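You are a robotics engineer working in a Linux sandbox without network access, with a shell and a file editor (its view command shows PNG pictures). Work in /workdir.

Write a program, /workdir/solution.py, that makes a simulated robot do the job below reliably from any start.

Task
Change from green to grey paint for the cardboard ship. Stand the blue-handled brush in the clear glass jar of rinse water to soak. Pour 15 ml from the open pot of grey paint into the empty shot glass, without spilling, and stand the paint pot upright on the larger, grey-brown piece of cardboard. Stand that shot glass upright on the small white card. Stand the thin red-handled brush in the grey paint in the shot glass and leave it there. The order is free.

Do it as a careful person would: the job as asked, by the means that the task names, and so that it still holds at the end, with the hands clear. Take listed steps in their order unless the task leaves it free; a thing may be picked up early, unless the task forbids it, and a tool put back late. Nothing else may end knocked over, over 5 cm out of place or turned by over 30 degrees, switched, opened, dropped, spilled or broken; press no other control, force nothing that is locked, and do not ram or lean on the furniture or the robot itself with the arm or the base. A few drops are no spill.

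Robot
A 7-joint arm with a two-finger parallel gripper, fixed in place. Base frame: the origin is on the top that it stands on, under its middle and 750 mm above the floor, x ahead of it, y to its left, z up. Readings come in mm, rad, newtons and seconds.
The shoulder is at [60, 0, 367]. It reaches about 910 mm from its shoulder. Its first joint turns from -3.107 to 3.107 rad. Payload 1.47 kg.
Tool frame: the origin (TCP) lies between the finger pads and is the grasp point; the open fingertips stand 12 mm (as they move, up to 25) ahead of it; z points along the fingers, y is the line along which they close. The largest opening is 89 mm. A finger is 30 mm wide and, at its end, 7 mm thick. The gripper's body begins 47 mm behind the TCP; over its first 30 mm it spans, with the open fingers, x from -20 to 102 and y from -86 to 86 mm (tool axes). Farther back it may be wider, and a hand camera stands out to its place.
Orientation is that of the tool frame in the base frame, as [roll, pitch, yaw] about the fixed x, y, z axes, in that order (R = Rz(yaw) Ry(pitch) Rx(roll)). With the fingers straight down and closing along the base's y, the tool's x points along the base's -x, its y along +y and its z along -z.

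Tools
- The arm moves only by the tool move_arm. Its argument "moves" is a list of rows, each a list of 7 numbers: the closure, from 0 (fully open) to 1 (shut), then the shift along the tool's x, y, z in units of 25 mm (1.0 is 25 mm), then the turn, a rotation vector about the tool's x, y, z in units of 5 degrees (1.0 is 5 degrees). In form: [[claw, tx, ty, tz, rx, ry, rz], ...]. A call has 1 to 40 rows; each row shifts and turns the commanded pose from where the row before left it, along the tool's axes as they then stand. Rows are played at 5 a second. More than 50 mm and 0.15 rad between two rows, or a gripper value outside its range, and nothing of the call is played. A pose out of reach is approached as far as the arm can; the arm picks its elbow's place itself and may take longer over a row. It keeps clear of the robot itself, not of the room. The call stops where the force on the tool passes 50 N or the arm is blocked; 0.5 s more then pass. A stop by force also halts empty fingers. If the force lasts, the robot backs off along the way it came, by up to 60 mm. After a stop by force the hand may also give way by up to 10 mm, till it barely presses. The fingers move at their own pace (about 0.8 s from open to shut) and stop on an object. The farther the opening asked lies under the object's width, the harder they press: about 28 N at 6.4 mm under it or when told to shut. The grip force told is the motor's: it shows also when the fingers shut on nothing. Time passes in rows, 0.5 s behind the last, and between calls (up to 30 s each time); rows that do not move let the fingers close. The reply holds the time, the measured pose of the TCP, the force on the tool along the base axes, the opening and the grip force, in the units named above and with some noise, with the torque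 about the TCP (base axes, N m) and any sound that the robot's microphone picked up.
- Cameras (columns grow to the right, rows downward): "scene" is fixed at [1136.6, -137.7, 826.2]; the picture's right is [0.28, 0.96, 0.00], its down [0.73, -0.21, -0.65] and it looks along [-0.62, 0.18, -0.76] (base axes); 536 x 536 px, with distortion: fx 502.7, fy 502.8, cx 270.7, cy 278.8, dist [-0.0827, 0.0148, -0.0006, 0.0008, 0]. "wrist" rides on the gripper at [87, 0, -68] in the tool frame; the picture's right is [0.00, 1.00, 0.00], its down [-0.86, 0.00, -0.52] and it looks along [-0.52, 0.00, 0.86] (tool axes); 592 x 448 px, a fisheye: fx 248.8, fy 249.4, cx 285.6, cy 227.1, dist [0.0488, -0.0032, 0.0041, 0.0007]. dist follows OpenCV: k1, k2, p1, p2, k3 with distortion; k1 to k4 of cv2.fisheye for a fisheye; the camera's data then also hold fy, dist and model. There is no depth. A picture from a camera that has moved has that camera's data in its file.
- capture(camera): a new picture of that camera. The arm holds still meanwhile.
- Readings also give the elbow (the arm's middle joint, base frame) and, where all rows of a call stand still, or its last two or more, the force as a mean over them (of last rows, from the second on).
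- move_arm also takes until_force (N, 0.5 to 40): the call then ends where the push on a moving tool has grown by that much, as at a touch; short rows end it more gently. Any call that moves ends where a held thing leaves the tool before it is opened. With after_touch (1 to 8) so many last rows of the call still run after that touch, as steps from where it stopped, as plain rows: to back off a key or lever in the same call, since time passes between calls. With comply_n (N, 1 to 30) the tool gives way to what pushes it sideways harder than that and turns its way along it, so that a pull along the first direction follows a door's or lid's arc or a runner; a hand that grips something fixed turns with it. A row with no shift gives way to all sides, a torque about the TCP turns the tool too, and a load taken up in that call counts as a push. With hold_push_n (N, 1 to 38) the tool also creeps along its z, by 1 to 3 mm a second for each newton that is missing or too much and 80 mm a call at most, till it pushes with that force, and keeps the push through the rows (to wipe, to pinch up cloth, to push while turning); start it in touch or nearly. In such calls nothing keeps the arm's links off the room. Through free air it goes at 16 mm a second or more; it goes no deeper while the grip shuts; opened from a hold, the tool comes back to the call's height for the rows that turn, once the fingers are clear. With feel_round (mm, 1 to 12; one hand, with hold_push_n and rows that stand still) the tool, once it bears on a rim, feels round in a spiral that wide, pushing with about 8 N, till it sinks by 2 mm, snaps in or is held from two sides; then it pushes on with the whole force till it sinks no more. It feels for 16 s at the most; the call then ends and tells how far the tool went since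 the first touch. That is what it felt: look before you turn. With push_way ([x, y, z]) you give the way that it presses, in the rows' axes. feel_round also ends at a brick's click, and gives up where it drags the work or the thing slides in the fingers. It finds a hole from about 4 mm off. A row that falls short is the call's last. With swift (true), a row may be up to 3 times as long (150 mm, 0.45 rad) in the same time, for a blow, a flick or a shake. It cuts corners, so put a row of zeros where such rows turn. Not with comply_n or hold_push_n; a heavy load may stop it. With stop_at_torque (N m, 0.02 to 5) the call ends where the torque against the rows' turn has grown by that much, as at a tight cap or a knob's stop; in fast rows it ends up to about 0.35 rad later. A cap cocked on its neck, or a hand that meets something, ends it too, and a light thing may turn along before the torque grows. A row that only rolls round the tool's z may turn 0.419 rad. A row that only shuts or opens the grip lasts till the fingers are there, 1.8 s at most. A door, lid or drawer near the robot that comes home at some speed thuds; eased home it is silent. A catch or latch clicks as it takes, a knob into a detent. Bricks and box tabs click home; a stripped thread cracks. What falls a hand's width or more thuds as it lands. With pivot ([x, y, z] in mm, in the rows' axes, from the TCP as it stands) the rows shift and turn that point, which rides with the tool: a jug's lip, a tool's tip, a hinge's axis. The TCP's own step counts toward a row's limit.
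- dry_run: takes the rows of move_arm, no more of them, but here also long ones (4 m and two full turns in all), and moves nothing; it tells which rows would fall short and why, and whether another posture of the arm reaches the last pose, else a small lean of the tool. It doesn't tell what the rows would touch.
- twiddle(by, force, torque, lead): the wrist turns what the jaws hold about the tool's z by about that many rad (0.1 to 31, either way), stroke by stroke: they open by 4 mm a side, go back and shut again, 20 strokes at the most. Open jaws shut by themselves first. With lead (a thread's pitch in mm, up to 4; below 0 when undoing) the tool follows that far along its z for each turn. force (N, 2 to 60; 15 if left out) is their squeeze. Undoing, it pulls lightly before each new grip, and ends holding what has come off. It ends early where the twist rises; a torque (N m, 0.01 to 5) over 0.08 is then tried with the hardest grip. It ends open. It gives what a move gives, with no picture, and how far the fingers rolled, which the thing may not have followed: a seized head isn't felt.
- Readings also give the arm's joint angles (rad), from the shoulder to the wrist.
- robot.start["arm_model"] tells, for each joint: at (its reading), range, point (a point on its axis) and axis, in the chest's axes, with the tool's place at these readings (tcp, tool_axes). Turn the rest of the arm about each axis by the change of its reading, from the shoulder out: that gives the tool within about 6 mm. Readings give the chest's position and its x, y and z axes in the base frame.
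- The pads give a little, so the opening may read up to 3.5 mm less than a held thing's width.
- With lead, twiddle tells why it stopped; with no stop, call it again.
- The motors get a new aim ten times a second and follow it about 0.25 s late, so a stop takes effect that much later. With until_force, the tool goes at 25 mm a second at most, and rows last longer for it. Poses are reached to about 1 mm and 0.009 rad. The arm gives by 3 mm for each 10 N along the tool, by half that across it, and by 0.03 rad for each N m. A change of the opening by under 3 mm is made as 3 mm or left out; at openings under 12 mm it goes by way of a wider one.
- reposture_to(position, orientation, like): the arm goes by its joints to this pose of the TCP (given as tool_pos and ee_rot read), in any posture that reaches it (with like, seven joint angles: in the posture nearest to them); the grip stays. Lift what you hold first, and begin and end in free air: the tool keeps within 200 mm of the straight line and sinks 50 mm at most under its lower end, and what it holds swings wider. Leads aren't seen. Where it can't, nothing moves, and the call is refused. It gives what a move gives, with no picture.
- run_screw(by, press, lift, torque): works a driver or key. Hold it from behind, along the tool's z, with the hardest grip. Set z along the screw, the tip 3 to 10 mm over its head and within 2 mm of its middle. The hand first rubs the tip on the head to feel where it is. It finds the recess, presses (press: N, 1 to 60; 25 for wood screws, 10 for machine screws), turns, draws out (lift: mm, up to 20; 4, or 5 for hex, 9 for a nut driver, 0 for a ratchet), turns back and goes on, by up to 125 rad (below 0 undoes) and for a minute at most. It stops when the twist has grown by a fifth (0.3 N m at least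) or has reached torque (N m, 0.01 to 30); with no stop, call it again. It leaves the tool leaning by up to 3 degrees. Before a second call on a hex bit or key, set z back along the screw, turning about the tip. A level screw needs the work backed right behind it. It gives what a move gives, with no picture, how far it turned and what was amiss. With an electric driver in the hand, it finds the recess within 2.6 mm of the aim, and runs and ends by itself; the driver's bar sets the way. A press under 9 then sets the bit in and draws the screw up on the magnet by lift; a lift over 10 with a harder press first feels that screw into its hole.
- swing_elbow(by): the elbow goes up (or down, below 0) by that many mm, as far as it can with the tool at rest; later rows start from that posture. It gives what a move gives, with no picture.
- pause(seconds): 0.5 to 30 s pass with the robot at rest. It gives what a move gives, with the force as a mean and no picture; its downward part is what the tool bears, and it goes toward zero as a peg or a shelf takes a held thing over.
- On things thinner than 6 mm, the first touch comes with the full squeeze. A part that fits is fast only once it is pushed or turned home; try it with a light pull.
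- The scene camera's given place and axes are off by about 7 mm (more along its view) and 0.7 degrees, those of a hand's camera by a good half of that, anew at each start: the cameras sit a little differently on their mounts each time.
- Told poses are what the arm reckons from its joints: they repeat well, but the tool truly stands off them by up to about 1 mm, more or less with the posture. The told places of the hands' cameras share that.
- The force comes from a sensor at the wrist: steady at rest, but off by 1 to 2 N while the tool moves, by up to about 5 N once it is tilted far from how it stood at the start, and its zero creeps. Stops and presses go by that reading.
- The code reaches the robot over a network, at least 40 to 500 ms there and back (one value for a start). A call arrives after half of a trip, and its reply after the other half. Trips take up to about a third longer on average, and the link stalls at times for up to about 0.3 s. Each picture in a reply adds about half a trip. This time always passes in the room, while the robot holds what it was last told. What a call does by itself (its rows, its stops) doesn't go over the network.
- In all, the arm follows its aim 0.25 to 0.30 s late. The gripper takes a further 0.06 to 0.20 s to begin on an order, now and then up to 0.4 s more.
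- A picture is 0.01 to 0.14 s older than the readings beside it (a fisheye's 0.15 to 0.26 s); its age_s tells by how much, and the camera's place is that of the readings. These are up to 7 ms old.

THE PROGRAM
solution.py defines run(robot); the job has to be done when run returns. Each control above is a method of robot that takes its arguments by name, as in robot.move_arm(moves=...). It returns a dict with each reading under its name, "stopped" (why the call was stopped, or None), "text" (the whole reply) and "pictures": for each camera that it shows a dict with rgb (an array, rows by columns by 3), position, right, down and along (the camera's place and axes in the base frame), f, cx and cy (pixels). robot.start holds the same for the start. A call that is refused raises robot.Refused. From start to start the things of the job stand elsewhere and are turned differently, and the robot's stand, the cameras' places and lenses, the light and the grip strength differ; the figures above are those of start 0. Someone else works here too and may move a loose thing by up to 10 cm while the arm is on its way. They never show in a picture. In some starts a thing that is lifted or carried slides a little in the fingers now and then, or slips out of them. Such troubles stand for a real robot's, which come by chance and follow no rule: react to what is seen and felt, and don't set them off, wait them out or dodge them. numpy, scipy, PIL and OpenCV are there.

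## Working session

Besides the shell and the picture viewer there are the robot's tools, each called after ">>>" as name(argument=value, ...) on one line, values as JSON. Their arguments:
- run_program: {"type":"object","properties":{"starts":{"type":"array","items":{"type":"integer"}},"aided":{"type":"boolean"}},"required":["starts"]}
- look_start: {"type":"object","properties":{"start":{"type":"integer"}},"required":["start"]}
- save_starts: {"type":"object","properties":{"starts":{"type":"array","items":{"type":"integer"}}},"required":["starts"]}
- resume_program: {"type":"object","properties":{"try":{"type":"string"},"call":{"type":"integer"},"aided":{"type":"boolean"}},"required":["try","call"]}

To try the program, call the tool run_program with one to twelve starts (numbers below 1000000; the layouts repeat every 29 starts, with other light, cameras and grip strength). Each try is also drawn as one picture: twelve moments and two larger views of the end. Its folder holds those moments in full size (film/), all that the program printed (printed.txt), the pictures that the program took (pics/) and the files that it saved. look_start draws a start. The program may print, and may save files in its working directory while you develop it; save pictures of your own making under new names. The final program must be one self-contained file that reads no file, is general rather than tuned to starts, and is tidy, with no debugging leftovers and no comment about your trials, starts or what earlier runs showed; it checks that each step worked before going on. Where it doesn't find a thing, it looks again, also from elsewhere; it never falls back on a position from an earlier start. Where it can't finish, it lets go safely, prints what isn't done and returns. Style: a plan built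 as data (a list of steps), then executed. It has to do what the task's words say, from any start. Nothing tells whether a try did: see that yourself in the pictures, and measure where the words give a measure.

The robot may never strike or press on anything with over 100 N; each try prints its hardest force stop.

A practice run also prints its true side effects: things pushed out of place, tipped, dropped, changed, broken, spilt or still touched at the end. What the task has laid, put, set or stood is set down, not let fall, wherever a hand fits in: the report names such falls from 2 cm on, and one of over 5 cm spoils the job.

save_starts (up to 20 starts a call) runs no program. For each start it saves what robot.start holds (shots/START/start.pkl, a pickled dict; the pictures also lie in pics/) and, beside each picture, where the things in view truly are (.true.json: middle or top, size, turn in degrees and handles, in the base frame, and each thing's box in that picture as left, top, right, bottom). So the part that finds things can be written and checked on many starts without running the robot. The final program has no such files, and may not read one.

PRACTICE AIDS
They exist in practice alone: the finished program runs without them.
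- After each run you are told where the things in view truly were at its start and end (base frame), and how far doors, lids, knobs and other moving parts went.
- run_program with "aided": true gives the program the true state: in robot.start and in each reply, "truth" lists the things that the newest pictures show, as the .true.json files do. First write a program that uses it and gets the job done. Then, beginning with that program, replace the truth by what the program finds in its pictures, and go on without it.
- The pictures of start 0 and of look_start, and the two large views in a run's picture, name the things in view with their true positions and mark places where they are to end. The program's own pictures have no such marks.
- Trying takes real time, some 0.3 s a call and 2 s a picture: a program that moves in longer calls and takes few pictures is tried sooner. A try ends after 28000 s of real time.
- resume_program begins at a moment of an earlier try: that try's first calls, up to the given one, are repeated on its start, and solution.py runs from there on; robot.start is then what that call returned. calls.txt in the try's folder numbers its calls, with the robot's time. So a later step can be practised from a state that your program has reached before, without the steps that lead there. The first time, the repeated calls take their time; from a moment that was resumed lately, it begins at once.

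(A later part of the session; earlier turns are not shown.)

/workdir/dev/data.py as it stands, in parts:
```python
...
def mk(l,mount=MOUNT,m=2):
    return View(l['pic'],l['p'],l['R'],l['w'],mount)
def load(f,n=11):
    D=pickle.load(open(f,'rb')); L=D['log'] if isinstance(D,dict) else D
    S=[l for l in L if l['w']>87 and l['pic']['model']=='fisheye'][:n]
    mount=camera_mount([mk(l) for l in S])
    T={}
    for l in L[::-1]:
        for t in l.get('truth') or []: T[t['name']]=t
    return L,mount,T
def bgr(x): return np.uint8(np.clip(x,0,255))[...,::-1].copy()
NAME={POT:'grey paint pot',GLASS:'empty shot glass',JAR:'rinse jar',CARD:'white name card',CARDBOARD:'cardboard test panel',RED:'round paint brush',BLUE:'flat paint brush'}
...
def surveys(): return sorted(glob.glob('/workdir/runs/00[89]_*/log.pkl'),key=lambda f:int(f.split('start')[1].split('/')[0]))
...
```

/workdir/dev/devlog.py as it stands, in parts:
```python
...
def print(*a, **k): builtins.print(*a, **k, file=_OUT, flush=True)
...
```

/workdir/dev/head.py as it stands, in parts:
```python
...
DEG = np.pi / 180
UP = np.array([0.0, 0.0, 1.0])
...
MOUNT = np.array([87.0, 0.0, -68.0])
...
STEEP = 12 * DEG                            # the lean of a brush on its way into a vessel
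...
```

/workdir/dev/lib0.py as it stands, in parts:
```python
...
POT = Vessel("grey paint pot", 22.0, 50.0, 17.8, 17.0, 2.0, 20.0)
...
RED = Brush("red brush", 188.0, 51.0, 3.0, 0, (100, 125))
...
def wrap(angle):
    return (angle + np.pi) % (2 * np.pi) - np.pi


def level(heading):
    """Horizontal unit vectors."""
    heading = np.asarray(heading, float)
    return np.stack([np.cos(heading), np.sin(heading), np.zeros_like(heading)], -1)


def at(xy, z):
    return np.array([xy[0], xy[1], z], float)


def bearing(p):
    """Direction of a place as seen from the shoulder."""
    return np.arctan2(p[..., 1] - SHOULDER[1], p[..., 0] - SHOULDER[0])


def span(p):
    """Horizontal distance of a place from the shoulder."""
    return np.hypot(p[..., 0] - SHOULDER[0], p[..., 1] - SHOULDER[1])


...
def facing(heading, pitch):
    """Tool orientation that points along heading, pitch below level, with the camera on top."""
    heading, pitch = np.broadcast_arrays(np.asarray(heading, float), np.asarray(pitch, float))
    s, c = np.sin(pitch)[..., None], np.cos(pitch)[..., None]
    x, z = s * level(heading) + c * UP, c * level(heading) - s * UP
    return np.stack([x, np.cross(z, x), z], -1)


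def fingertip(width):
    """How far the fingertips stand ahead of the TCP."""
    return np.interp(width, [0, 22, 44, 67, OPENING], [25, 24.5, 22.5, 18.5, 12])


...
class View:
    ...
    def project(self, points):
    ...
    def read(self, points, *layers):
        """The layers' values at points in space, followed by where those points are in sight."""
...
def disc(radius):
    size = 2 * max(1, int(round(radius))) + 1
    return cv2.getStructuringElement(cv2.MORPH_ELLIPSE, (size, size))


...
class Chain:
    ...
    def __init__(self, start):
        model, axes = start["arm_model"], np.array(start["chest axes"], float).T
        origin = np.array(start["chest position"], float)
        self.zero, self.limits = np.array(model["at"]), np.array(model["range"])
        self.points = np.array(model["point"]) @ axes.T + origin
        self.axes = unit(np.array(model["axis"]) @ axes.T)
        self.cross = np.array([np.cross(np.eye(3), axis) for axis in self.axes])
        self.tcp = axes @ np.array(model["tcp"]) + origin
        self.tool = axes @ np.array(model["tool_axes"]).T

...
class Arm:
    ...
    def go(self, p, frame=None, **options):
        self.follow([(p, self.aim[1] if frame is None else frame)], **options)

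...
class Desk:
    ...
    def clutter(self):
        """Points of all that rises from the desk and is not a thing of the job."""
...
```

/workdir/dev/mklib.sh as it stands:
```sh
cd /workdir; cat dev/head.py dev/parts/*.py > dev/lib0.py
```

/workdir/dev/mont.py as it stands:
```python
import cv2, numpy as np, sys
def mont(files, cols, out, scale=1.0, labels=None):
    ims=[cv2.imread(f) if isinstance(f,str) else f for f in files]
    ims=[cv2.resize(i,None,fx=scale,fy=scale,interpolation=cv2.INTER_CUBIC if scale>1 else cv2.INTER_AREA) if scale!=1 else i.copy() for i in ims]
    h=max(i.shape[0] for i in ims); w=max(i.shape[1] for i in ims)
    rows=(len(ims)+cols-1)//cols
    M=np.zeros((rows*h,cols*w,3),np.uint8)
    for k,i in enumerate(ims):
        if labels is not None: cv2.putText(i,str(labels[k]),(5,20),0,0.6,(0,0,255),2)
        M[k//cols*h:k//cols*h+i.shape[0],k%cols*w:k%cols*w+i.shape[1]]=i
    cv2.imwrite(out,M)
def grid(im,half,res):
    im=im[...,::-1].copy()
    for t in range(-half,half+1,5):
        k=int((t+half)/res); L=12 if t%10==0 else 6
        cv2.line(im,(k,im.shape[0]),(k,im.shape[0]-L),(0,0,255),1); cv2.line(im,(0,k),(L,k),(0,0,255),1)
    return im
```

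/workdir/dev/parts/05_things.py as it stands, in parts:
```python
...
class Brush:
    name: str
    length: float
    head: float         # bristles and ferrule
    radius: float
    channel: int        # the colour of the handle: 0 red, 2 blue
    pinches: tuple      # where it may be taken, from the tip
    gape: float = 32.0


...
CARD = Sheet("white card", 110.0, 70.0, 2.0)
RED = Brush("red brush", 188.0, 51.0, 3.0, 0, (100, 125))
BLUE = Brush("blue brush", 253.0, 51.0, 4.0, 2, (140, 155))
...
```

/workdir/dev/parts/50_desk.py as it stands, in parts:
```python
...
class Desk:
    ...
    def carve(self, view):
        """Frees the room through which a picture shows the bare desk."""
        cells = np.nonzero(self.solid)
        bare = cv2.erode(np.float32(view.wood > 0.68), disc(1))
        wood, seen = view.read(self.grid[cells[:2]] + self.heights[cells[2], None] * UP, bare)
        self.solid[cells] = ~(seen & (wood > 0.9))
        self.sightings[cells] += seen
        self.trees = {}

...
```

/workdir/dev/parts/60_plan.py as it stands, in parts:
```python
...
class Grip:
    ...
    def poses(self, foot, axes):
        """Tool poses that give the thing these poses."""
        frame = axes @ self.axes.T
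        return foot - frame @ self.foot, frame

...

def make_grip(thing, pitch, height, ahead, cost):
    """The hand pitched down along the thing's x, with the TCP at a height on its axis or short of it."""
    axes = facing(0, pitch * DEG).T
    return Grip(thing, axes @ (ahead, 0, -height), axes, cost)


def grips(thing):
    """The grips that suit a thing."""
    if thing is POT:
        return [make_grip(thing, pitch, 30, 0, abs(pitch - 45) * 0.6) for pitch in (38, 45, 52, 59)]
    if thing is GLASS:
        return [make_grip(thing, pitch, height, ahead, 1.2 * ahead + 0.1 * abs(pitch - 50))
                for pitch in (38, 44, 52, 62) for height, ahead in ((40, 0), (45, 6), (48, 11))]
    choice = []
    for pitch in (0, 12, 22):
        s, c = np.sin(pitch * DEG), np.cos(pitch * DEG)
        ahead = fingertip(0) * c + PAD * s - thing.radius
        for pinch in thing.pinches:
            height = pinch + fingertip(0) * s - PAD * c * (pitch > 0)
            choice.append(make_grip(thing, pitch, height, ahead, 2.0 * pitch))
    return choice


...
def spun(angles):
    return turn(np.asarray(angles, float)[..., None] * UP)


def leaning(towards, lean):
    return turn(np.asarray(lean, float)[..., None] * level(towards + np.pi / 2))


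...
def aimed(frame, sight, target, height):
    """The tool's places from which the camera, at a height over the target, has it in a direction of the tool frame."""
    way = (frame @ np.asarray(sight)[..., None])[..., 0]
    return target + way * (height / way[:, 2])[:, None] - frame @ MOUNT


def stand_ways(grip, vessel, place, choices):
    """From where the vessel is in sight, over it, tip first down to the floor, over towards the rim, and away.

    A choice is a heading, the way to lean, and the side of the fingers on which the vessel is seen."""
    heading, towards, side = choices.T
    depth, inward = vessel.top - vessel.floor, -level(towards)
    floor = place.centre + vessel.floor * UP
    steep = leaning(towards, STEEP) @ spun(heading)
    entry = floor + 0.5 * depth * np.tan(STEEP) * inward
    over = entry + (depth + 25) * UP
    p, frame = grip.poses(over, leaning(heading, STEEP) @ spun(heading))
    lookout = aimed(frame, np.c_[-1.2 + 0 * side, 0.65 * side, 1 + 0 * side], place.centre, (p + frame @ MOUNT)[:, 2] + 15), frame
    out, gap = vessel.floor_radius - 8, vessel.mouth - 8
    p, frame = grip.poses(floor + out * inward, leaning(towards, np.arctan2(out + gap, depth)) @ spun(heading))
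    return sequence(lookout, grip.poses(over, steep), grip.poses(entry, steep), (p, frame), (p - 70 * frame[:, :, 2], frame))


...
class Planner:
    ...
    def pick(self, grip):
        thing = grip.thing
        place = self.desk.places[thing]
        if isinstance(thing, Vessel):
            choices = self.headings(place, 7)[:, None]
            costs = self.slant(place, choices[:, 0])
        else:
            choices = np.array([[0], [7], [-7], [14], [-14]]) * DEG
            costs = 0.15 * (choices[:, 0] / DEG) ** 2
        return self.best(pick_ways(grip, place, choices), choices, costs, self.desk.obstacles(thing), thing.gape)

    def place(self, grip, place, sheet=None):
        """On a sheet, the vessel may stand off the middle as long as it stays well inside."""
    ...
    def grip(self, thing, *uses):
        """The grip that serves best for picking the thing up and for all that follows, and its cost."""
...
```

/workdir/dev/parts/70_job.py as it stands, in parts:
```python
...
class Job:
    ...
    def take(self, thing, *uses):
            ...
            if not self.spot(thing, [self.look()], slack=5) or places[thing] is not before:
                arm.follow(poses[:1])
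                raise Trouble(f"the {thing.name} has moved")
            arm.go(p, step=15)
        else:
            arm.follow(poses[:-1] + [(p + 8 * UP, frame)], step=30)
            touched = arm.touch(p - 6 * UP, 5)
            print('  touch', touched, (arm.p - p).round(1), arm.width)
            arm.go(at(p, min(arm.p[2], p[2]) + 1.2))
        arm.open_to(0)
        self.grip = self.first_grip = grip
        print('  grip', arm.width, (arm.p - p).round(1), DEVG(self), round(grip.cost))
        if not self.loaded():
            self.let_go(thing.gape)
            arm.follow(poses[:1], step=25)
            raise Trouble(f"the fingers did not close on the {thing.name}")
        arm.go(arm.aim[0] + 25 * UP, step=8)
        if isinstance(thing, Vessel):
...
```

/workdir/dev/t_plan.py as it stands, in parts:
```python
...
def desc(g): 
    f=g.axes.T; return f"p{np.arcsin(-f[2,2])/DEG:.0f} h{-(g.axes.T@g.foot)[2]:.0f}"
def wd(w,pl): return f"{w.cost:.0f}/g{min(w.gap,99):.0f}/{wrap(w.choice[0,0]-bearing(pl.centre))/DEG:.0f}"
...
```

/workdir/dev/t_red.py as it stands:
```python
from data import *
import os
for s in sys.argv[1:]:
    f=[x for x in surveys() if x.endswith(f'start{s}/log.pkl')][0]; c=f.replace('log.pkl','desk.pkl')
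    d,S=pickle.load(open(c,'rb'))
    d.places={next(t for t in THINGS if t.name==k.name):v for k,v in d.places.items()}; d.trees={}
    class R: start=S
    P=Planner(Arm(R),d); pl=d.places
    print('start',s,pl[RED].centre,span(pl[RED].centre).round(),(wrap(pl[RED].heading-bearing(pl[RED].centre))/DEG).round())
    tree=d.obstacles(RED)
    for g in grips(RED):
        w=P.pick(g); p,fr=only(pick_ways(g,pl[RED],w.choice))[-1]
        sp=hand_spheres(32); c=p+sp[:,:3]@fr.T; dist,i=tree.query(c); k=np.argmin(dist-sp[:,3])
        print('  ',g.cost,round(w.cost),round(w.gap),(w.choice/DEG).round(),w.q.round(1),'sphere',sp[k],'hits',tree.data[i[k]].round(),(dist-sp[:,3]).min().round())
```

```bash
cd /workdir/dev; ls ../shots/22 ../shots/22/pics; python - <<'E'
from data import *
ims=[]
for s in (22,18,1,10,15,8):
    f=glob.glob(f'/workdir/shots/{s}/pics/*scene.png')[0]; ims.append(cv2.imread(f))
mont(ims,3,'/workdir/view/a.png',1.0,[22,18,1,10,15,8])
E
```

```text
../shots/22:
pics
start.pkl

../shots/22/pics:
000_scene.json
000_scene.png
000_scene.true.json
000_wrist.json
000_wrist.png
000_wrist.true.json
```

View /workdir/view/a.png

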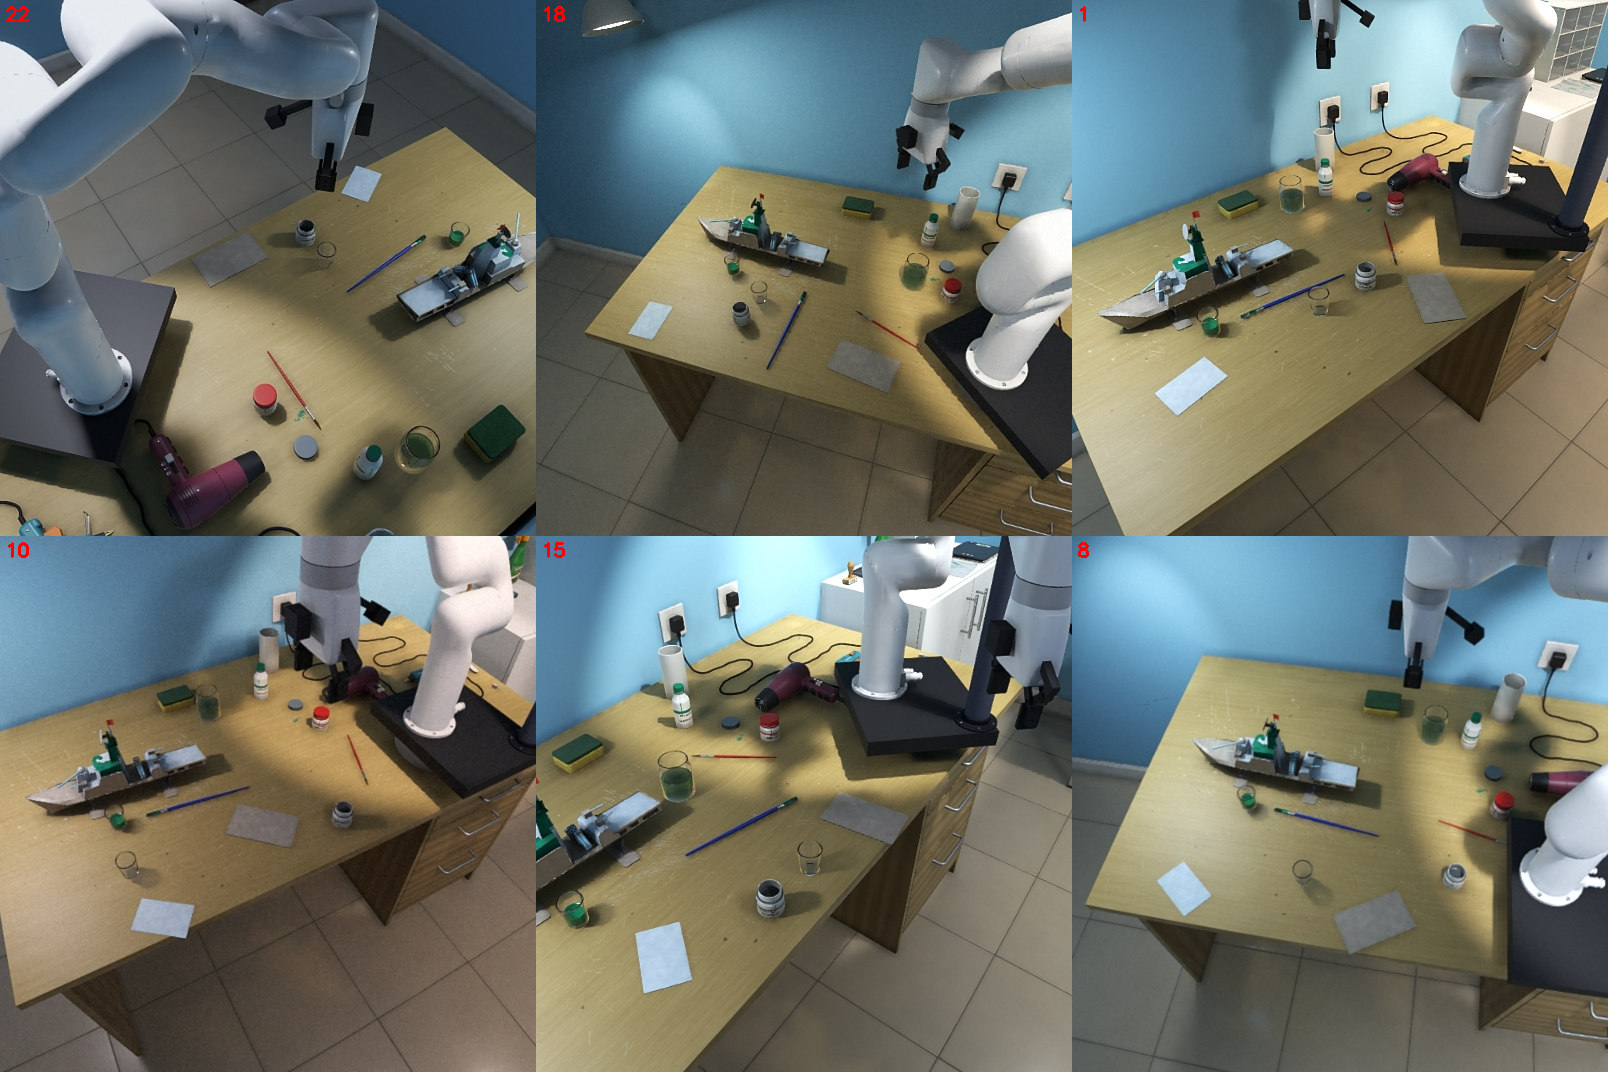

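```bash
cd /workdir/dev && python - <<'E'
from data import *
L,mount,T=load(surveys()[1])
for k,t in T.items(): print(k,t['centre'],t.get('size'))
ims=[]
for s in (22,1,15,10,8,18):
    f=[x for x in surveys() if x.endswith(f'start{s}/log.pkl')][0]
    L,mount,T=load(f); c=np.array(T['red paint pot']['centre'] if 'red paint pot' in T else T[NAME[RED]]['centre'])
    V=[mk(l,mount) for l in L[:13]]
    v=min(V,key=lambda v:np.linalg.norm(v.project(c[None])[0]-(296,150)))
    ims+=[bgr(v.rgb),cv2.applyColorMap(np.uint8(np.clip(v.red/1.5,0,1)*255),cv2.COLORMAP_JET)]
    print(s,v.read(at(c,52)[None],v.red)[0])
mont(ims,4,'/workdir/view/a.png',0.65)
for s in range(29):
    T={}
    for f in glob.glob(f'/workdir/shots/{s}/pics/*.true.json'):
        j=json.load(open(f)); 
        for t in (j if isinstance(j,list) else j.get('things',j.get('truth'))): T[t['name']]=t
    t=T.get(NAME[RED])
    if t:
        c=np.array(t['centre']); e=c-94*level(t['yaw']*DEG)
        print(s,c.round(),span(c).round(),(wrap(t['yaw']*DEG-bearing(c))/DEG).round(),'end',e.round())
E
```

```text
flat paint brush [492.0, 337.0, 4.0] [253.0, 11.0, 8.0]
rinse jar [560.0, -18.0, 43.0] [64.0, 64.0, 85.0]
grey paint pot [342.0, 287.0, 25.0] [44.0, 44.0, 50.0]
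empty shot glass [432.0, 377.0, 25.0] [43.0, 42.0, 50.0]
cardboard test panel [192.0, 314.0, 1.0] [150.0, 90.0, 2.0]
white name card [636.0, 586.0, 1.0] [110.0, 70.0, 2.0]
round paint brush [291.0, 124.0, 3.0] [188.0, 6.0, 6.0]
red flag [669.0, 338.0, 188.0] [14.0, 3.0, 43.0]
shot glass of paint [638.0, 456.0, 25.0] [43.0, 42.0, 50.0]
gun turret [742.0, 414.0, 99.0] None
cardboard ship [685.0, 353.0, 93.0] [422.0, 140.0, 186.0]
sponge [707.0, 0.0, 16.0] None
green paint bottle cap [477.0, -102.0, 100.0] [24.0, 24.0, 13.0]
green paint bottle [477.0, -102.0, 52.0] [40.0, 40.0, 103.0]
grey paint pot cap [368.0, -85.0, 6.0] [43.0, 43.0, 11.0]
red paint pot cap [279.0, -18.0, 48.0] [43.0, 43.0, 11.0]
brush pot [499.0, -251.0, 63.0] [60.0, 60.0, 125.0]
red paint pot [279.0, -18.0, 25.0] [44.0, 44.0, 50.0]
hair dryer [186.0, -148.0, 28.0] [173.0, 190.0, 70.0]
hair dryer mains plug [494.0, -409.0, 130.0] [36.0, 40.0, 43.0]
hair dryer cord [263.0, -292.0, 8.0] None
dryer switch [141.0, -163.0, 50.0] None
glue gun mains plug [338.0, -564.0, 130.0] [36.0, 40.0, 43.0]
glue gun switch [15.0, -352.0, 31.0] None
glue gun cord [89.0, -453.0, 8.0] None
hot glue gun [-2.0, -309.0, 15.0] [140.0, 133.0, 31.0]
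hot glue stick in the gun [-11.0, -385.0, 14.0] None
glue gun trigger [-13.0, -326.0, 14.0] None
22 [0.33]
1 [1.3]
15 [0.52]
10 [1.18]
8 [0.24]
18 [0.01]
0 [470.  14.   3.] 410.0 -110.0 end [499. 103.   3.]
1 [291. 124.   3.] 262.0 72.0 end [307.  31.   3.]
2 [433. 226.   3.] 436.0 105.0 end [501. 161.   3.]
3 [497. 140.   3.] 459.0 124.0 end [571.  82.   3.]
4 [313. -73.   3.] 263.0 -78.0 end [320.  21.   3.]
5 [279. 150.   3.] 265.0 -136.0 end [299. 242.   3.]
6 [287. 187.   3.] 294.0 -154.0 end [327. 272.   3.]
7 [291. 187.   3.] 297.0 -130.0 end [293. 281.   3.]
8 [ 184. -137.    3.] 185.0 -145.0 end [ 276. -158.    3.]
9 [ 382. -201.    3.] 380.0 86.0 end [ 327. -277.    3.]
10 [221. -52.   3.] 169.0 89.0 end [ 190. -141.    3.]
11 [ 449. -290.    3.] 485.0 -67.0 end [ 472. -199.    3.]
12 [256.  25.   3.] 198.0 -103.0 end [266. 118.   3.]
13 [240. -81.   3.] 197.0 -118.0 end [314. -23.   3.]
14 [385.  81.   3.] 335.0 -147.0 end [449. 150.   3.]
15 [403.  85.   3.] 353.0 -25.0 end [311. 103.   3.]
16 [513.  31.   3.] 454.0 -109.0 end [537. 122.   3.]
17 [490. -44.   3.] 432.0 -79.0 end [482.  50.   3.]
18 [ 158. -235.    3.] 255.0 -1.0 end [ 123. -148.    3.]
19 [ 331. -346.    3.] 439.0 82.0 end [ 250. -393.    3.]
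20 [ 310. -271.    3.] 369.0 147.0 end [ 326. -364.    3.]
21 [ 311. -170.    3.] 303.0 107.0 end [ 284. -260.    3.]
22 [398.  94.   3.] 351.0 -63.0 end [334. 163.   3.]
23 [ 325. -205.    3.] 335.0 107.0 end [ 291. -293.    3.]
24 [231. -81.   3.] 189.0 121.0 end [ 241. -174.    3.]
25 [202. 301.   3.] 333.0 175.0 end [249. 382.   3.]
26 [257.  81.   3.] 213.0 47.0 end [223.  -7.   3.]
27 [297. -67.   3.] 246.0 -99.0 end [337.  18.   3.]
28 [321. 196.   3.] 326.0 15.0 end [263. 122.   3.]
```

View /workdir/view/a.png

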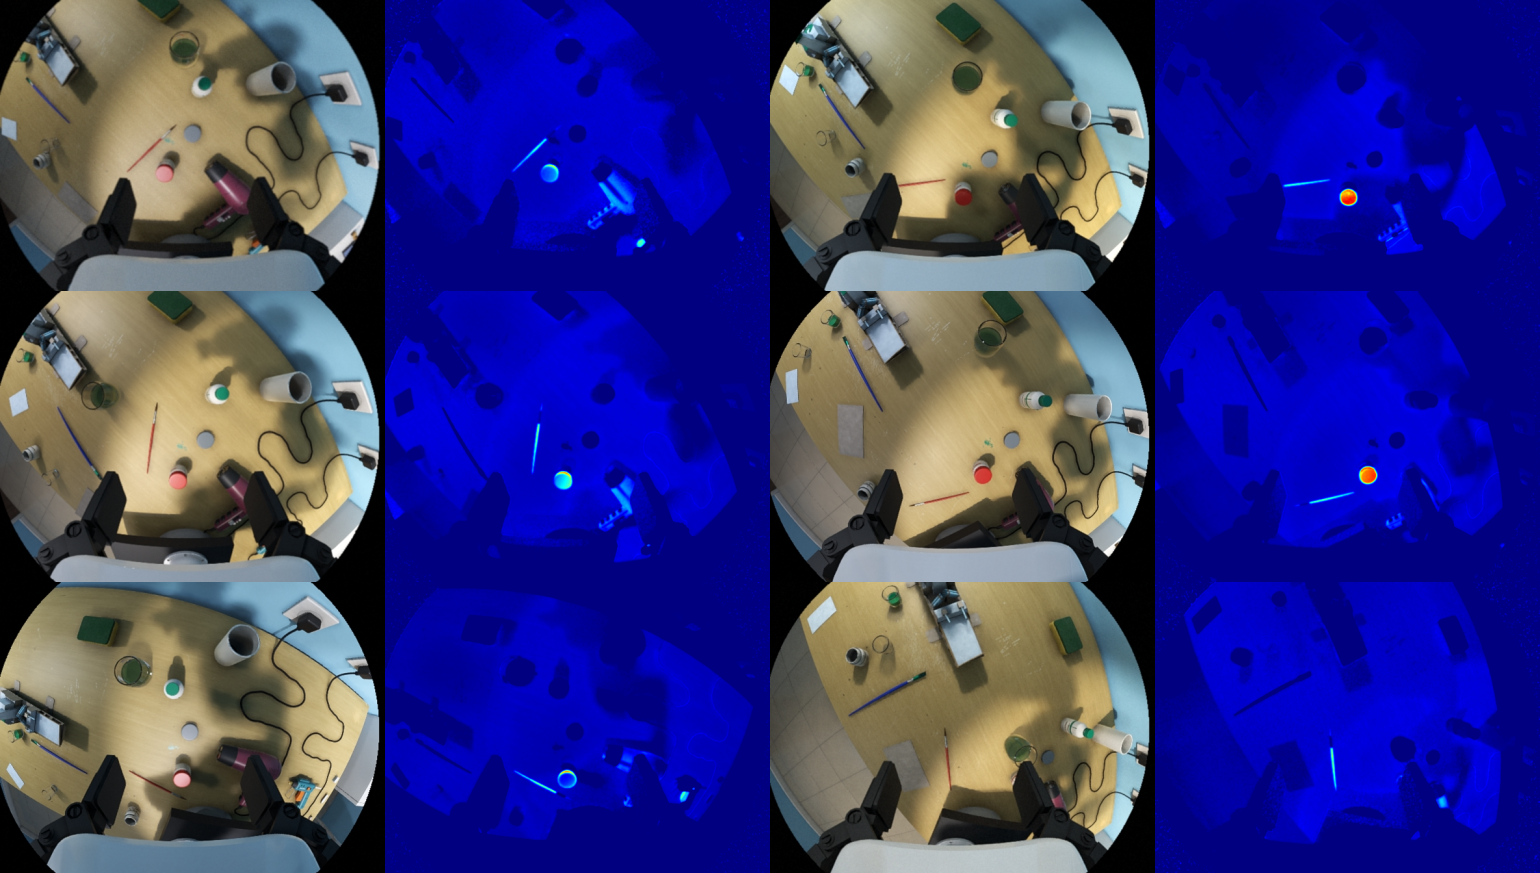

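```bash
cd /workdir/dev && python - <<'E'
import re
def sub(f,a,b):
    s=open(f).read(); assert s.count(a)==1,(f,a,s.count(a)); open(f,'w').write(s.replace(a,b))
sub('parts/50_desk.py','''        """Frees the room through which a picture shows the bare desk."""
        cells = np.nonzero(self.solid)
        bare = cv2.erode(np.float32(view.wood > 0.68), disc(1))
        wood, seen = view.read(self.grid[cells[:2]] + self.heights[cells[2], None] * UP, bare)
        self.solid[cells] = ~(seen & (wood > 0.9))
''','''        """Frees the room through which a picture shows the bare desk, or the red cap of the closed paint pot."""
        cells = np.nonzero(self.solid)
        heights, bare = self.heights[cells[2]], np.float32(view.wood > 0.68)
        low = np.maximum(bare, cv2.dilate(np.float32(view.red > 0.7), disc(3)))
        bare, low, seen = view.read(self.grid[cells[:2]] + heights[:, None] * UP, cv2.erode(bare, disc(1)), cv2.erode(low, disc(1)))
        self.solid[cells] = ~(seen & (np.where(heights > POT.top + 10, low, bare) > 0.9))
''')
sub('parts/60_plan.py','''def make_grip(thing, pitch, height, ahead, cost):
    """The hand pitched down along the thing's x, with the TCP at a height on its axis or short of it."""
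    axes = facing(0, pitch * DEG).T
''','''def make_grip(thing, pitch, height, ahead, cost, flipped=False):
    """The hand pitched down along the thing's x, with the TCP at a height on its axis or short of it."""
    axes = (facing(0, pitch * DEG) @ spun(np.pi * flipped)).T
''')
sub('parts/60_plan.py','''    choice = []
    for pitch in (0, 12, 22):
''','''    choice = [make_grip(thing, 0, thing.pinches[-1] + 10, fingertip(0) - thing.radius, 30, flipped=True)]
    for pitch in (0, 12, 22):
''')
sub('parts/60_plan.py','''    p, frame = grip.poses(over, leaning(heading, STEEP) @ spun(heading))
    lookout = aimed(frame, np.c_[-1.2 + 0 * side, 0.65 * side, 1 + 0 * side], place.centre, (p + frame @ MOUNT)[:, 2] + 15), frame
''','''    lean, below = (STEEP, 1.2) if grip.axes[0, 2] > 0 else (55 * DEG, 0.0)
    p, frame = grip.poses(over, leaning(heading, lean) @ spun(heading))
    sight = side[:, None] * (0, 0.65, 0) + (-below, 0, 1)
    lookout = aimed(frame, sight, place.centre, (p + frame @ MOUNT)[:, 2] + 15), frame
''')
E
sh mklib.sh; rm -f ../runs/00[89]_*/desk.pkl; sed -i 's/return f"p{np.arcsin/return ("F" if g.axes[0,2]<0 else "")+f"p{np.arcsin/' t_plan.py; (OMP_NUM_THREADS=1 python t_plan.py 0 2 > /tmp/p0.txt 2>&1 &  OMP_NUM_THREADS=1 python t_plan.py 1 2 > /tmp/p1.txt 2>&1; wait); cat /tmp/p0.txt /tmp/p1.txt
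```

```text
0 stay@704 1018/g85 MOVE POT p45 h30 4/g29/14 pour 4/g61/70 put 18/g62/110 |GL p38 h40 3/g29/56 4/g70/0 |blu p-0 h155 11/g27 5/g32/60,0 |red p-0 h125 1/g57 3/g65/0,0 30s
2 stay@679 338/g85 MOVE POT p45 h30 4/g35/70 pour 4/g56/70 put 12/g52/80 |GL p52 h40 2/g61/28 2/g92/10 |blu p-0 h155 10/g25 4/g28/40,0 |red p-0 h100 3/g29 3/g41/0,0 26s
4 stay@494 5/g45 POT p45 h30 6/g29/-91 pour 5/g45/-70 put 6/g67/-50 |GL p44 h40 6/g31/42 3/g87/0 |blu p-0 h140 9/g27 11/g33/-80,0 |red p-0 h100 20/g50 4/g41/0,0 24s
6 stay@746 1013/g55 MOVE POT p45 h30 4/g30/-21 pour 4/g71/70 put 9/g31/80 |GL p52 h40 2/g50/28 2/g92/20 |blu p-0 h155 1/g35 7/g47/-60,0 |red p-0 h125 9/g57 2/g63/40,0 25s
8 stay@498 4/g58 POT p45 h30 22/g38/-126 pour 4/g58/-70 put 9/g67/50 |GL p52 h40 3/g52/-42 2/g92/-20 |blu p-0 h140 14/g18 3/g33/-60,0 |red p22 h120 10/g26 2/g56/-20,0 20s
10 stay@777 1020/g40 MOVE POT p45 h30 7/g48/56 pour 4/g78/70 put 4/g37/70 |GL p52 h40 3/g33/28 3/g92/20 |blu p-0 h155 16/g27 5/g48/-20,0 |red p-0 h100 76/g17 3/g39/40,0 30s
12 stay@417 7/g40 POT p45 h30 10/g45/-84 pour 7/g40/-91 put 14/g24/-90 |GL p44 h40 6/g26/49 3/g35/0 |blu p-0 h155 9/g24 6/g47/-60,0 |red p-0 h125 56/g12 4/g65/0,0 32s
14 stay@524 6/g24 POT p45 h30 8/g28/105 pour 6/g24/70 put 11/g32/90 |GL p62 h40 2/g28/21 2/g98/20 |blu p-0 h140 0/g57 5/g33/-40,0 |red p-0 h100 7/g30 3/g40/-20,0 24s
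18 stay@580 6/g34 POT p45 h30 5/g27/-70 pour 6/g34/70 put 13/g35/-60 |GL p52 h40 3/g29/14 2/g92/0 |blu p-0 h140 2/g57 7/g33/-80,0 |red Fp-0 h135 153/g2 9/g46/40,45 29s
22 stay@541 4/g69 POT p45 h30 8/g31/-77 pour 4/g69/70 put 7/g49/80 |GL p52 h40 2/g47/35 2/g92/20 |blu p-0 h155 11/g35 5/g47/-40,0 |red p-0 h100 280/g-10 3/g41/0,0 19s
1 stay@530 7/g41 POT p45 h30 8/g39/-84 pour 7/g41/70 put 17/g25/110 |GL p44 h40 4/g30/-42 3/g29/0 |blu p-0 h140 15/g19 4/g33/-60,0 |red Fp-0 h135 27/g17 16/g46/-40,-45 22s
3 stay@796 1013/g85 MOVE POT p45 h30 6/g36/-56 pour 4/g73/70 put 34/g15/-150 |GL p52 h40 2/g69/0 2/g92/20 |blu p-0 h140 20/g15 16/g33/-20,0 |red p-0 h125 17/g16 3/g65/0,0 29s
5 stay@719 1023/g85 MOVE POT p45 h30 4/g32/70 pour 4/g85/70 put 14/g25/100 |GL p52 h40 3/g92/35 2/g84/20 |blu p-0 h140 1/g37 6/g30/-60,0 |red p-0 h125 11/g57 3/g65/0,0 26s
7 stay@815 1014/g85 MOVE POT p45 h30 5/g29/-49 pour 5/g69/70 put 6/g35/50 |GL p52 h40 3/g40/35 2/g30/10 |blu p-0 h155 5/g57 6/g47/-60,0 |red p-0 h125 8/g57 3/g65/0,0 22s
9 stay@451 6/g55 POT p45 h30 8/g32/-49 pour 6/g55/-91 put 21/g36/-120 |GL p38 h40 6/g41/-84 7/g36/0 |blu p-0 h140 2/g57 22/g34/-100,-90 |red p-0 h125 3/g27 4/g47/0,0 30s
11 stay@853 1017/g76 MOVE POT p45 h30 3/g67/-35 pour 4/g79/-70 put 11/g43/60 |GL p52 h40 3/g57/-35 3/g58/-20 |blu p-0 h140 11/g29 3/g26/-40,0 |red p-0 h125 4/g57 2/g63/-40,0 35s
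13 stay@624 5/g59 POT p45 h30 6/g59/-42 pour 5/g59/-70 put 16/g67/-110 |GL p52 h40 3/g51/-21 3/g92/-20 |blu p-0 h155 2/g53 5/g35/-60,0 |red p-0 h125 43/g41 3/g63/-40,0 33s
15 stay@490 5/g85 POT p45 h30 6/g26/84 pour 5/g85/70 put 19/g27/140 |GL p52 h40 3/g59/42 2/g68/10 |blu p-0 h140 1/g57 7/g33/-40,0 |red p-0 h100 13/g16 3/g41/0,0 24s
20 stay@366 12/g30 POT p45 h30 4/g28/56 pour 12/g30/98 put 21/g26/120 |GL p44 h40 7/g40/56 2/g72/20 |blu p-0 h155 13/g19 8/g39/80,0 |red p-0 h125 3/g57 10/g24/40,90 28s
```

```bash
cd /workdir/dev && python t_red.py 22 18 10 12; python - <<'E'
from data import *
for s in (22,18):
    f=[x for x in surveys() if x.endswith(f'start{s}/log.pkl')][0]
    L,mount,T=load(f); print(s,{k:T[k]['centre'] for k in ('red paint pot','rinse jar','round paint brush','grey paint pot cap') if k in T},T['round paint brush']['yaw'])
    d,S=pickle.load(open(f.replace('log.pkl','desk.pkl'),'rb'))
    c=d.clutter(); near=c[np.linalg.norm(c[:,:2]-T['red paint pot']['centre'][:2],axis=1)<70]
    for z in np.unique(near[:,2]): q=near[near[:,2]==z]; print(z,len(q),q[:,:2].min(0).round(),q[:,:2].max(0).round(),end=' | ')
    print(S['arm_model']['range'])
E
```

```text
start 22 [398.  94.   0.] 351.0 -63.0
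   30 339 -15 [[7.]] [ 0.3  0.   0.1  2.6 -0.1  0.6  1.3] sphere [  0.    43.   -40.41  19.  ] hits [347. 103.  72.] -15.0
   0.0 280 -10 [[14.]] [ 0.4  0.2 -0.   2.4 -0.1  0.8 -1.9] sphere [  0.   -27.   -20.41  17.  ] hits [382.  82.  56.] -10.0
   0.0 332 -14 [[7.]] [ 0.3  0.1  0.1  2.6 -0.1  0.6 -1.9] sphere [  0.   -43.   -40.41  19.  ] hits [354.  96.  72.] -14.0
   24.0 263 -10 [[0.]] [ 0.4 -0.1 -0.   2.8 -0.5  0.4 -1.5] sphere [  0.   -27.   -20.41  17.  ] hits [375.  82.  48.] -10.0
   24.0 329 -13 [[14.]] [ 0.6  0.2 -0.   2.5 -0.4  0.8 -1.5] sphere [  0.   -43.   -40.41  19.  ] hits [354.  96.  72.] -13.0
   44.0 266 -9 [[14.]] [ 0.6  0.2 -0.   2.5 -0.6  0.8 -1.3] sphere [  0.   -27.   -20.41  17.  ] hits [382.  82.  56.] -9.0
   44.0 296 -11 [[-7.]] [ 0.5 -0.1 -0.   2.9 -1.1  0.4 -0.8] sphere [  0.   -43.   -40.41  19.  ] hits [340.  89.  64.] -11.0
start 18 [ 158. -235.    0.] 255.0 -1.0
   30 153 2 [[-14.]] [-1.5 -0.4  0.   3.1  0.4  0.6 -0.7] sphere [ -47.    0. -110.   21.] hits [  82. -146.  120.] 5.0
   0.0 235 -5 [[-14.]] [-1.4 -0.3  0.   3.   0.5  0.6  2.5] sphere [ 94.   7. -76.  23.] hits [ 102. -130.  103.] -4.0
   0.0 463 -19 [[14.]] [-0.9 -0.4 -0.   3.  -0.4  0.6 -2.5] sphere [ 94.   7. -76.  23.] hits [ 138. -107.   92.] -19.0
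   24.0 1438 -16 [[-7.]] [-1.1 -0.6 -0.4  3.1 -0.1  0.3  3. ] sphere [ 94.   7. -76.  23.] hits [ 114. -130.   82.] -13.0
   24.0 1502 -20 [[-7.]] [-2.1 -1.4  1.3  3.1  1.6  1.4  2.1] sphere [ 94.  -7. -76.  23.] hits [  90. -118.   82.] -18.0
   44.0 467 -19 [[7.]] [-1.7 -0.5  0.5  3.1 -2.2 -0.2 -1. ] sphere [ 94.   7. -76.  23.] hits [ 126. -118.   60.] -19.0
   44.0 496 -20 [[-7.]] [-0.8 -0.5 -0.5  3.1  2.6 -0.2  0.4] sphere [  55.    0. -100.   25.] hits [ 102. -130.  103.] -20.0
start 10 [221. -52.   0.] 169.0 89.0
   30 80 10 [[-14.]] [-0.5 -0.3  0.1  3.  -0.   0.7 -1.7] sphere [  0.  -56.4 -72.   18. ] hits [150. -83. 103.] 10.0
   0.0 76 17 [[-14.]] [-0.3 -0.3 -0.   3.  -0.   0.7  1.6] sphere [  0.   56.4 -72.   18. ] hits [156. -45. 120.] 17.0
   0.0 79 13 [[-14.]] [-0.5 -0.3  0.   3.  -0.   0.7  1.5] sphere [  0.   56.4 -72.   18. ] hits [150. -72. 103.] 13.0
   24.0 75 11 [[-14.]] [-0.3 -0.3 -0.2  2.9  0.1  0.8  1.3] sphere [ 94.  -7. -76.  23.] hits [ 212. -178.   50.] 11.0
   24.0 87 5 [[-14.]] [-0.5 -0.3 -0.2  2.9  0.1  0.8  1.2] sphere [ 94.  -7. -76.  23.] hits [ 205. -185.   50.] 5.0
   44.0 158 0 [[-7.]] [-0.8 -0.3  0.   3.   0.4  0.8  0.8] sphere [ 94.  -7. -76.  23.] hits [ 212. -178.   50.] -0.0
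   44.0 260 -8 [[-7.]] [-0.9 -0.3  0.   2.9  0.4  0.8  0.7] sphere [ 94.  -7. -76.  23.] hits [ 191. -199.   50.] -8.0
start 12 [256.  25.   0.] 198.0 -103.0
   30 40 41 [[14.]] [ 0.3 -0.2 -0.1  2.8  0.1  0.7  1.8] sphere [  0.  -56.4 -72.   18. ] hits [392.  88.  50.] 52.0
   0.0 47 41 [[14.]] [ 0.2 -0.2 -0.1  2.9  0.   0.7 -1.4] sphere [  0.  -56.4 -72.   18. ] hits [156.  12. 120.] 55.0
   0.0 42 41 [[14.]] [ 0.3 -0.2 -0.1  2.9  0.1  0.7 -1.3] sphere [  0.   56.4 -72.   18. ] hits [392.  88.  50.] 57.0
   24.0 38 45 [[7.]] [ 0.3 -0.3 -0.   2.9 -0.2  0.7 -1. ] sphere [  0.  -56.4 -72.   18. ] hits [150.  45. 103.] 45.0
   24.0 30 48 [[7.]] [ 0.4 -0.3 -0.   2.9 -0.2  0.7 -0.9] sphere [  0.  -56.4 -72.   18. ] hits [150.  68. 103.] 48.0
   44.0 19 47 [[7.]] [ 0.5 -0.2 -0.   2.8 -0.3  0.8 -0.7] sphere [  0.  -56.4 -72.   18. ] hits [150.  57. 103.] 47.0
   44.0 15 38 [[0.]] [ 0.7 -0.2 -0.   2.9 -0.4  0.8 -0.5] sphere [  0.  -56.4 -72.   18. ] hits [150.  80.  92.] 38.0
22 {'red paint pot': [350.0, 53.0, 25.0], 'rinse jar': [631.0, 6.0, 43.0], 'round paint brush': [398.0, 94.0, 3.0], 'grey paint pot cap': [438.0, -14.0, 6.0]} -47.0
0.0 58 [319.   5.] [375.  75.] | 8.0 60 [319.  12.] [375.  82.] | 16.0 58 [319.  12.] [375.  82.] | 24.0 60 [326.  19.] [375.  89.] | 30.0 58 [319.  12.] [375.  82.] | 32.0 57 [326.  26.] [375.  89.] | 40.0 120 [319.  12.] [375.  89.] | 48.0 55 [326.  33.] [375.  89.] | 50.0 58 [319.  12.] [375.  82.] | 56.0 51 [333.  26.] [382.  96.] | 64.0 4 [340.  26.] [361.  96.] | 72.0 10 [340.  19.] [368. 103.] | 80.0 8 [340.  19.] [368. 103.] | 88.0 15 [347.  12.] [375. 103.] | 96.0 14 [347.  12.] [375. 103.] | 104.0 26 [340.   5.] [382. 110.] | 112.0 26 [340.   5.] [382. 110.] | 120.0 34 [333.   5.] [382.  54.] | [[-3.05433, 3.05433], [-2.02458, 2.05949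], [-3.05433, 3.05433], [-0.05236, 3.15905], [-3.05433, 3.05433], [-1.65806, 3.10669], [-3.05433, 3.05433]]
18 {'red paint pot': [-53.0, -244.0, 25.0], 'rinse jar': [0.0, -334.0, 43.0], 'round paint brush': [158.0, -235.0, 3.0], 'grey paint pot cap': [-120.0, -332.0, 6.0]} -68.0
0.0 130 [-121. -286.] [ -30. -181.] | 8.0 146 [-121. -293.] [ -23. -181.] | 16.0 146 [-121. -293.] [ -23. -181.] | 24.0 170 [-121. -300.] [ -16. -181.] | 30.0 146 [-121. -293.] [ -23. -181.] | 32.0 170 [-121. -300.] [ -16. -181.] | 40.0 342 [-121. -307.] [  -9. -181.] | 48.0 196 [-121. -307.] [  -9. -181.] | 50.0 146 [-121. -293.] [ -23. -181.] | 56.0 219 [-121. -307.] [  -9. -181.] | 64.0 219 [-121. -307.] [  -9. -181.] | 72.0 239 [-121. -307.] [  -2. -181.] | 80.0 239 [-121. -307.] [  -2. -181.] | 88.0 258 [-121. -314.] [   5. -181.] | 96.0 258 [-121. -314.] [   5. -181.] | 104.0 268 [-121. -314.] [  12. -181.] | 112.0 266 [-121. -314.] [  12. -181.] | 120.0 274 [-121. -314.] [  12. -181.] | [[-3.05433, 3.05433], [-2.02458, 2.05949], [-3.05433, 3.05433], [-0.05236, 3.15905], [-3.05433, 3.05433], [-1.65806, 3.10669], [-3.05433, 3.05433]]
```

```bash
cd /workdir/dev && cat > sub.py <<'E'
def sub(f,a,b):
    f='/workdir/dev/'+(f if '/' in f or f=='head.py' else 'parts/'+f)
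    s=open(f).read(); assert s.count(a)==1,(f,a,s.count(a)); open(f,'w').write(s.replace(a,b))
E
python - <<'E'
from sub import sub
sub('60_plan.py','''    choice = [make_grip(thing, 0, thing.pinches[-1] + 10, fingertip(0) - thing.radius, 30, flipped=True)]
    for pitch in (0, 12, 22):
''','''    choice = []
    for pitch, flipped, cost in ((0, False, 0), (12, False, 24), (22, False, 44), (0, True, 30)):
''')
sub('60_plan.py','''ahead, 2.0 * pitch))''','''ahead, cost + 0.2 * (pinch - thing.pinches[0]), flipped))''')
sub('60_plan.py','''np.array([[0], [7], [-7], [14], [-14]]) * DEG
            costs = 0.15 * (choices[:, 0] / DEG) ** 2''','''np.array([[0], [5], [-5], [10], [-10]]) * DEG
            costs = 0.25 * (choices[:, 0] / DEG) ** 2''')
sub('05_things.py','(100, 125))','(100, 113, 128, 150))')
sub('05_things.py','gape: float = 32.0','gape: float = 24.0')
sub('50_desk.py','disc(3)))','disc(4)))')
sub('70_job.py','''            arm.go(at(p, min(arm.p[2], p[2]) + 1.2))
''','''            sink = (thing.gape / 2 - thing.radius) * abs(frame[2, 1])
            arm.go(at(p, min(arm.p[2] - sink, p[2] + 2) + 1.2))
''')
E
sed -i 's/hand_spheres(32)/hand_spheres(24)/; s/for g in grips(RED):/for g in sorted(grips(RED),key=lambda g:g.cost+P.pick(g).cost)[:3]:/; s/print(.  .,g.cost/print("  ",g.foot.round(),g.cost/' t_red.py; sh mk.sh;  python t_red.py 22 18 10 12 1 8 15 13
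```

```text
start 22 [398.  94.   0.] 351.0 -63.0
   [-125.    0.   78.] 54.0 30 7 [[0.]] [ 0.7 -0.1 -0.   2.8 -0.8  0.6 -0.9] sphere [  0.   -39.   -39.68  19.  ] hits [340.  96.  72.] 7.0
   [-132.    0.   53.] 34.0 194 -5 [[-5.]] [ 0.5 -0.2 -0.   2.9 -0.6  0.3 -1.3] sphere [   0.  -22. -105.   32.] hits [347. 110. 112.] -5.0
   [-113.    0.   22.] 2.6 236 -7 [[10.]] [ 0.3  0.1  0.   2.5 -0.1  0.7 -1.9] sphere [  0.   -23.   -19.68  17.  ] hits [368.  89.  48.] -7.0
start 18 [ 158. -235.    0.] 255.0 -1.0
   [100.   0.  22.] 30.0 40 28 [[0.]] [-1.2 -0.4 -0.   3.   0.   0.5  0. ] sphere [-47.   0. -86.  21.] hits [ 138. -130.  114.] 35.0
   [113.   0.  22.] 32.6 58 20 [[5.]] [-1.1 -0.4 -0.   3.1 -0.2  0.5  0.3] sphere [-47.   0. -86.  21.] hits [ 138. -130.  114.] 20.0
   [128.   0.  22.] 35.6 138 3 [[-10.]] [-1.4 -0.4  0.   3.1  0.3  0.6 -0.5] sphere [ -47.    0. -110.   21.] hits [  82. -146.  120.] 15.0
start 10 [221. -52.   0.] 169.0 89.0
   [-128.    0.   22.] 5.6000000000000005 101 6 [[-10.]] [-0.5 -0.4 -0.   3.  -0.   0.7  1.5] sphere [  0.   54.8 -72.   18. ] hits [150. -72. 103.] 6.0
   [-83.   0.  43.] 24.0 86 12 [[-10.]] [-0.6 -0.4  0.   3.   0.2  0.8  1.2] sphere [  0.   54.8 -72.   18. ] hits [156. -45. 120.] 12.0
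   [-96.   0.  46.] 26.6 87 10 [[-10.]] [-0.6 -0.4  0.   3.   0.2  0.8  1.1] sphere [ 94.  -7. -76.  23.] hits [ 212. -178.   50.] 10.0
start 12 [256.  25.   0.] 198.0 -103.0
   [-150.    0.   22.] 10.0 47 46 [[10.]] [ 0.3 -0.3  0.   2.9  0.1  0.7 -1.3] sphere [  0.   54.8 -72.   18. ] hits [390.  93.  50.] 53.0
   [-100.    0.   22.] 0.0 59 46 [[10.]] [ 0.2 -0.3 -0.1  3.   0.   0.7 -1.4] sphere [  0.  -54.8 -72.   18. ] hits [156.  12. 120.] 50.0
   [-128.    0.   22.] 5.6000000000000005 53 46 [[10.]] [ 0.2 -0.3  0.   2.9  0.1  0.7 -1.3] sphere [  0.  -54.8 -72.   18. ] hits [150.  68. 103.] 54.0
start 1 [291. 124.   0.] 262.0 72.0
   [100.   0.  22.] 30.0 20 51 [[-5.]] [ 0.4 -0.2  0.   2.9  0.   0.6 -1.3] sphere [-47.   0. -86.  21.] hits [331.   4. 104.] 52.0
   [113.   0.  22.] 32.6 20 39 [[-5.]] [ 0.4 -0.2  0.   2.9  0.   0.6 -1.4] sphere [-47.   0. -86.  21.] hits [331.   4. 104.] 39.0
   [128.   0.  22.] 35.6 23 25 [[-5.]] [ 0.3 -0.2  0.   2.9  0.   0.6 -1.4] sphere [-47.   0. -86.  21.] hits [331.   4. 104.] 25.0
start 8 [ 184. -137.    0.] 185.0 -145.0
   [-132.    0.   53.] 34.0 12 32 [[0.]] [-0.8 -0.2  0.1  2.9 -0.1  0.7 -0.3] sphere [-47.   0. -86.  21.] hits [ 150. -130.  125.] 32.0
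   [-105.    0.   70.] 49.6 10 29 [[0.]] [-0.7 -0.1  0.1  2.7 -0.2  0.9 -0.2] sphere [  0.   54.8 -72.   18. ] hits [ 191. -233.   88.] 29.0
   [-150.    0.   22.] 10.0 51 22 [[5.]] [-0.7 -0.4 -0.1  3.   0.1  0.5 -0.6] sphere [  0.   54.8 -72.   18. ] hits [ 191. -233.   88.] 22.0
start 15 [403.  85.   0.] 353.0 -25.0
   [-100.    0.   22.] 0.0 13 17 [[0.]] [ 0.2 -0.  -0.   2.7 -0.   0.5 -2.7] sphere [   0.  -22. -105.   32.] hits [356.  31. 120.] 18.0
   [-113.    0.   22.] 2.6 27 11 [[5.]] [ 0.3 -0.  -0.   2.7 -0.1  0.5 -2.5] sphere [  0.  -54.8 -72.   18. ] hits [349.  31. 104.] 11.0
   [100.   0.  22.] 30.0 13 17 [[0.]] [ 0.2 -0.  -0.   2.7 -0.   0.5  0.4] sphere [   0.   22. -105.   32.] hits [356.  31. 120.] 18.0
start 13 [240. -81.   0.] 197.0 -118.0
   [-132.    0.   53.] 34.0 19 55 [[5.]] [-0.3 -0.2  0.2  2.8 -0.1  0.7 -0.7] sphere [  0.  -54.8 -72.   18. ] hits [163. -10. 120.] 80.0
   [-150.    0.   22.] 10.0 43 46 [[10.]] [-0.3 -0.2  0.   2.9  0.2  0.6 -1.1] sphere [  0.  -54.8 -72.   18. ] hits [163. -17. 120.] 81.0
   [-111.    0.   49.] 29.6 26 55 [[5.]] [-0.4 -0.3  0.2  2.9 -0.1  0.7 -0.8] sphere [  0.  -54.8 -72.   18. ] hits [163. -24. 120.] 63.0
```

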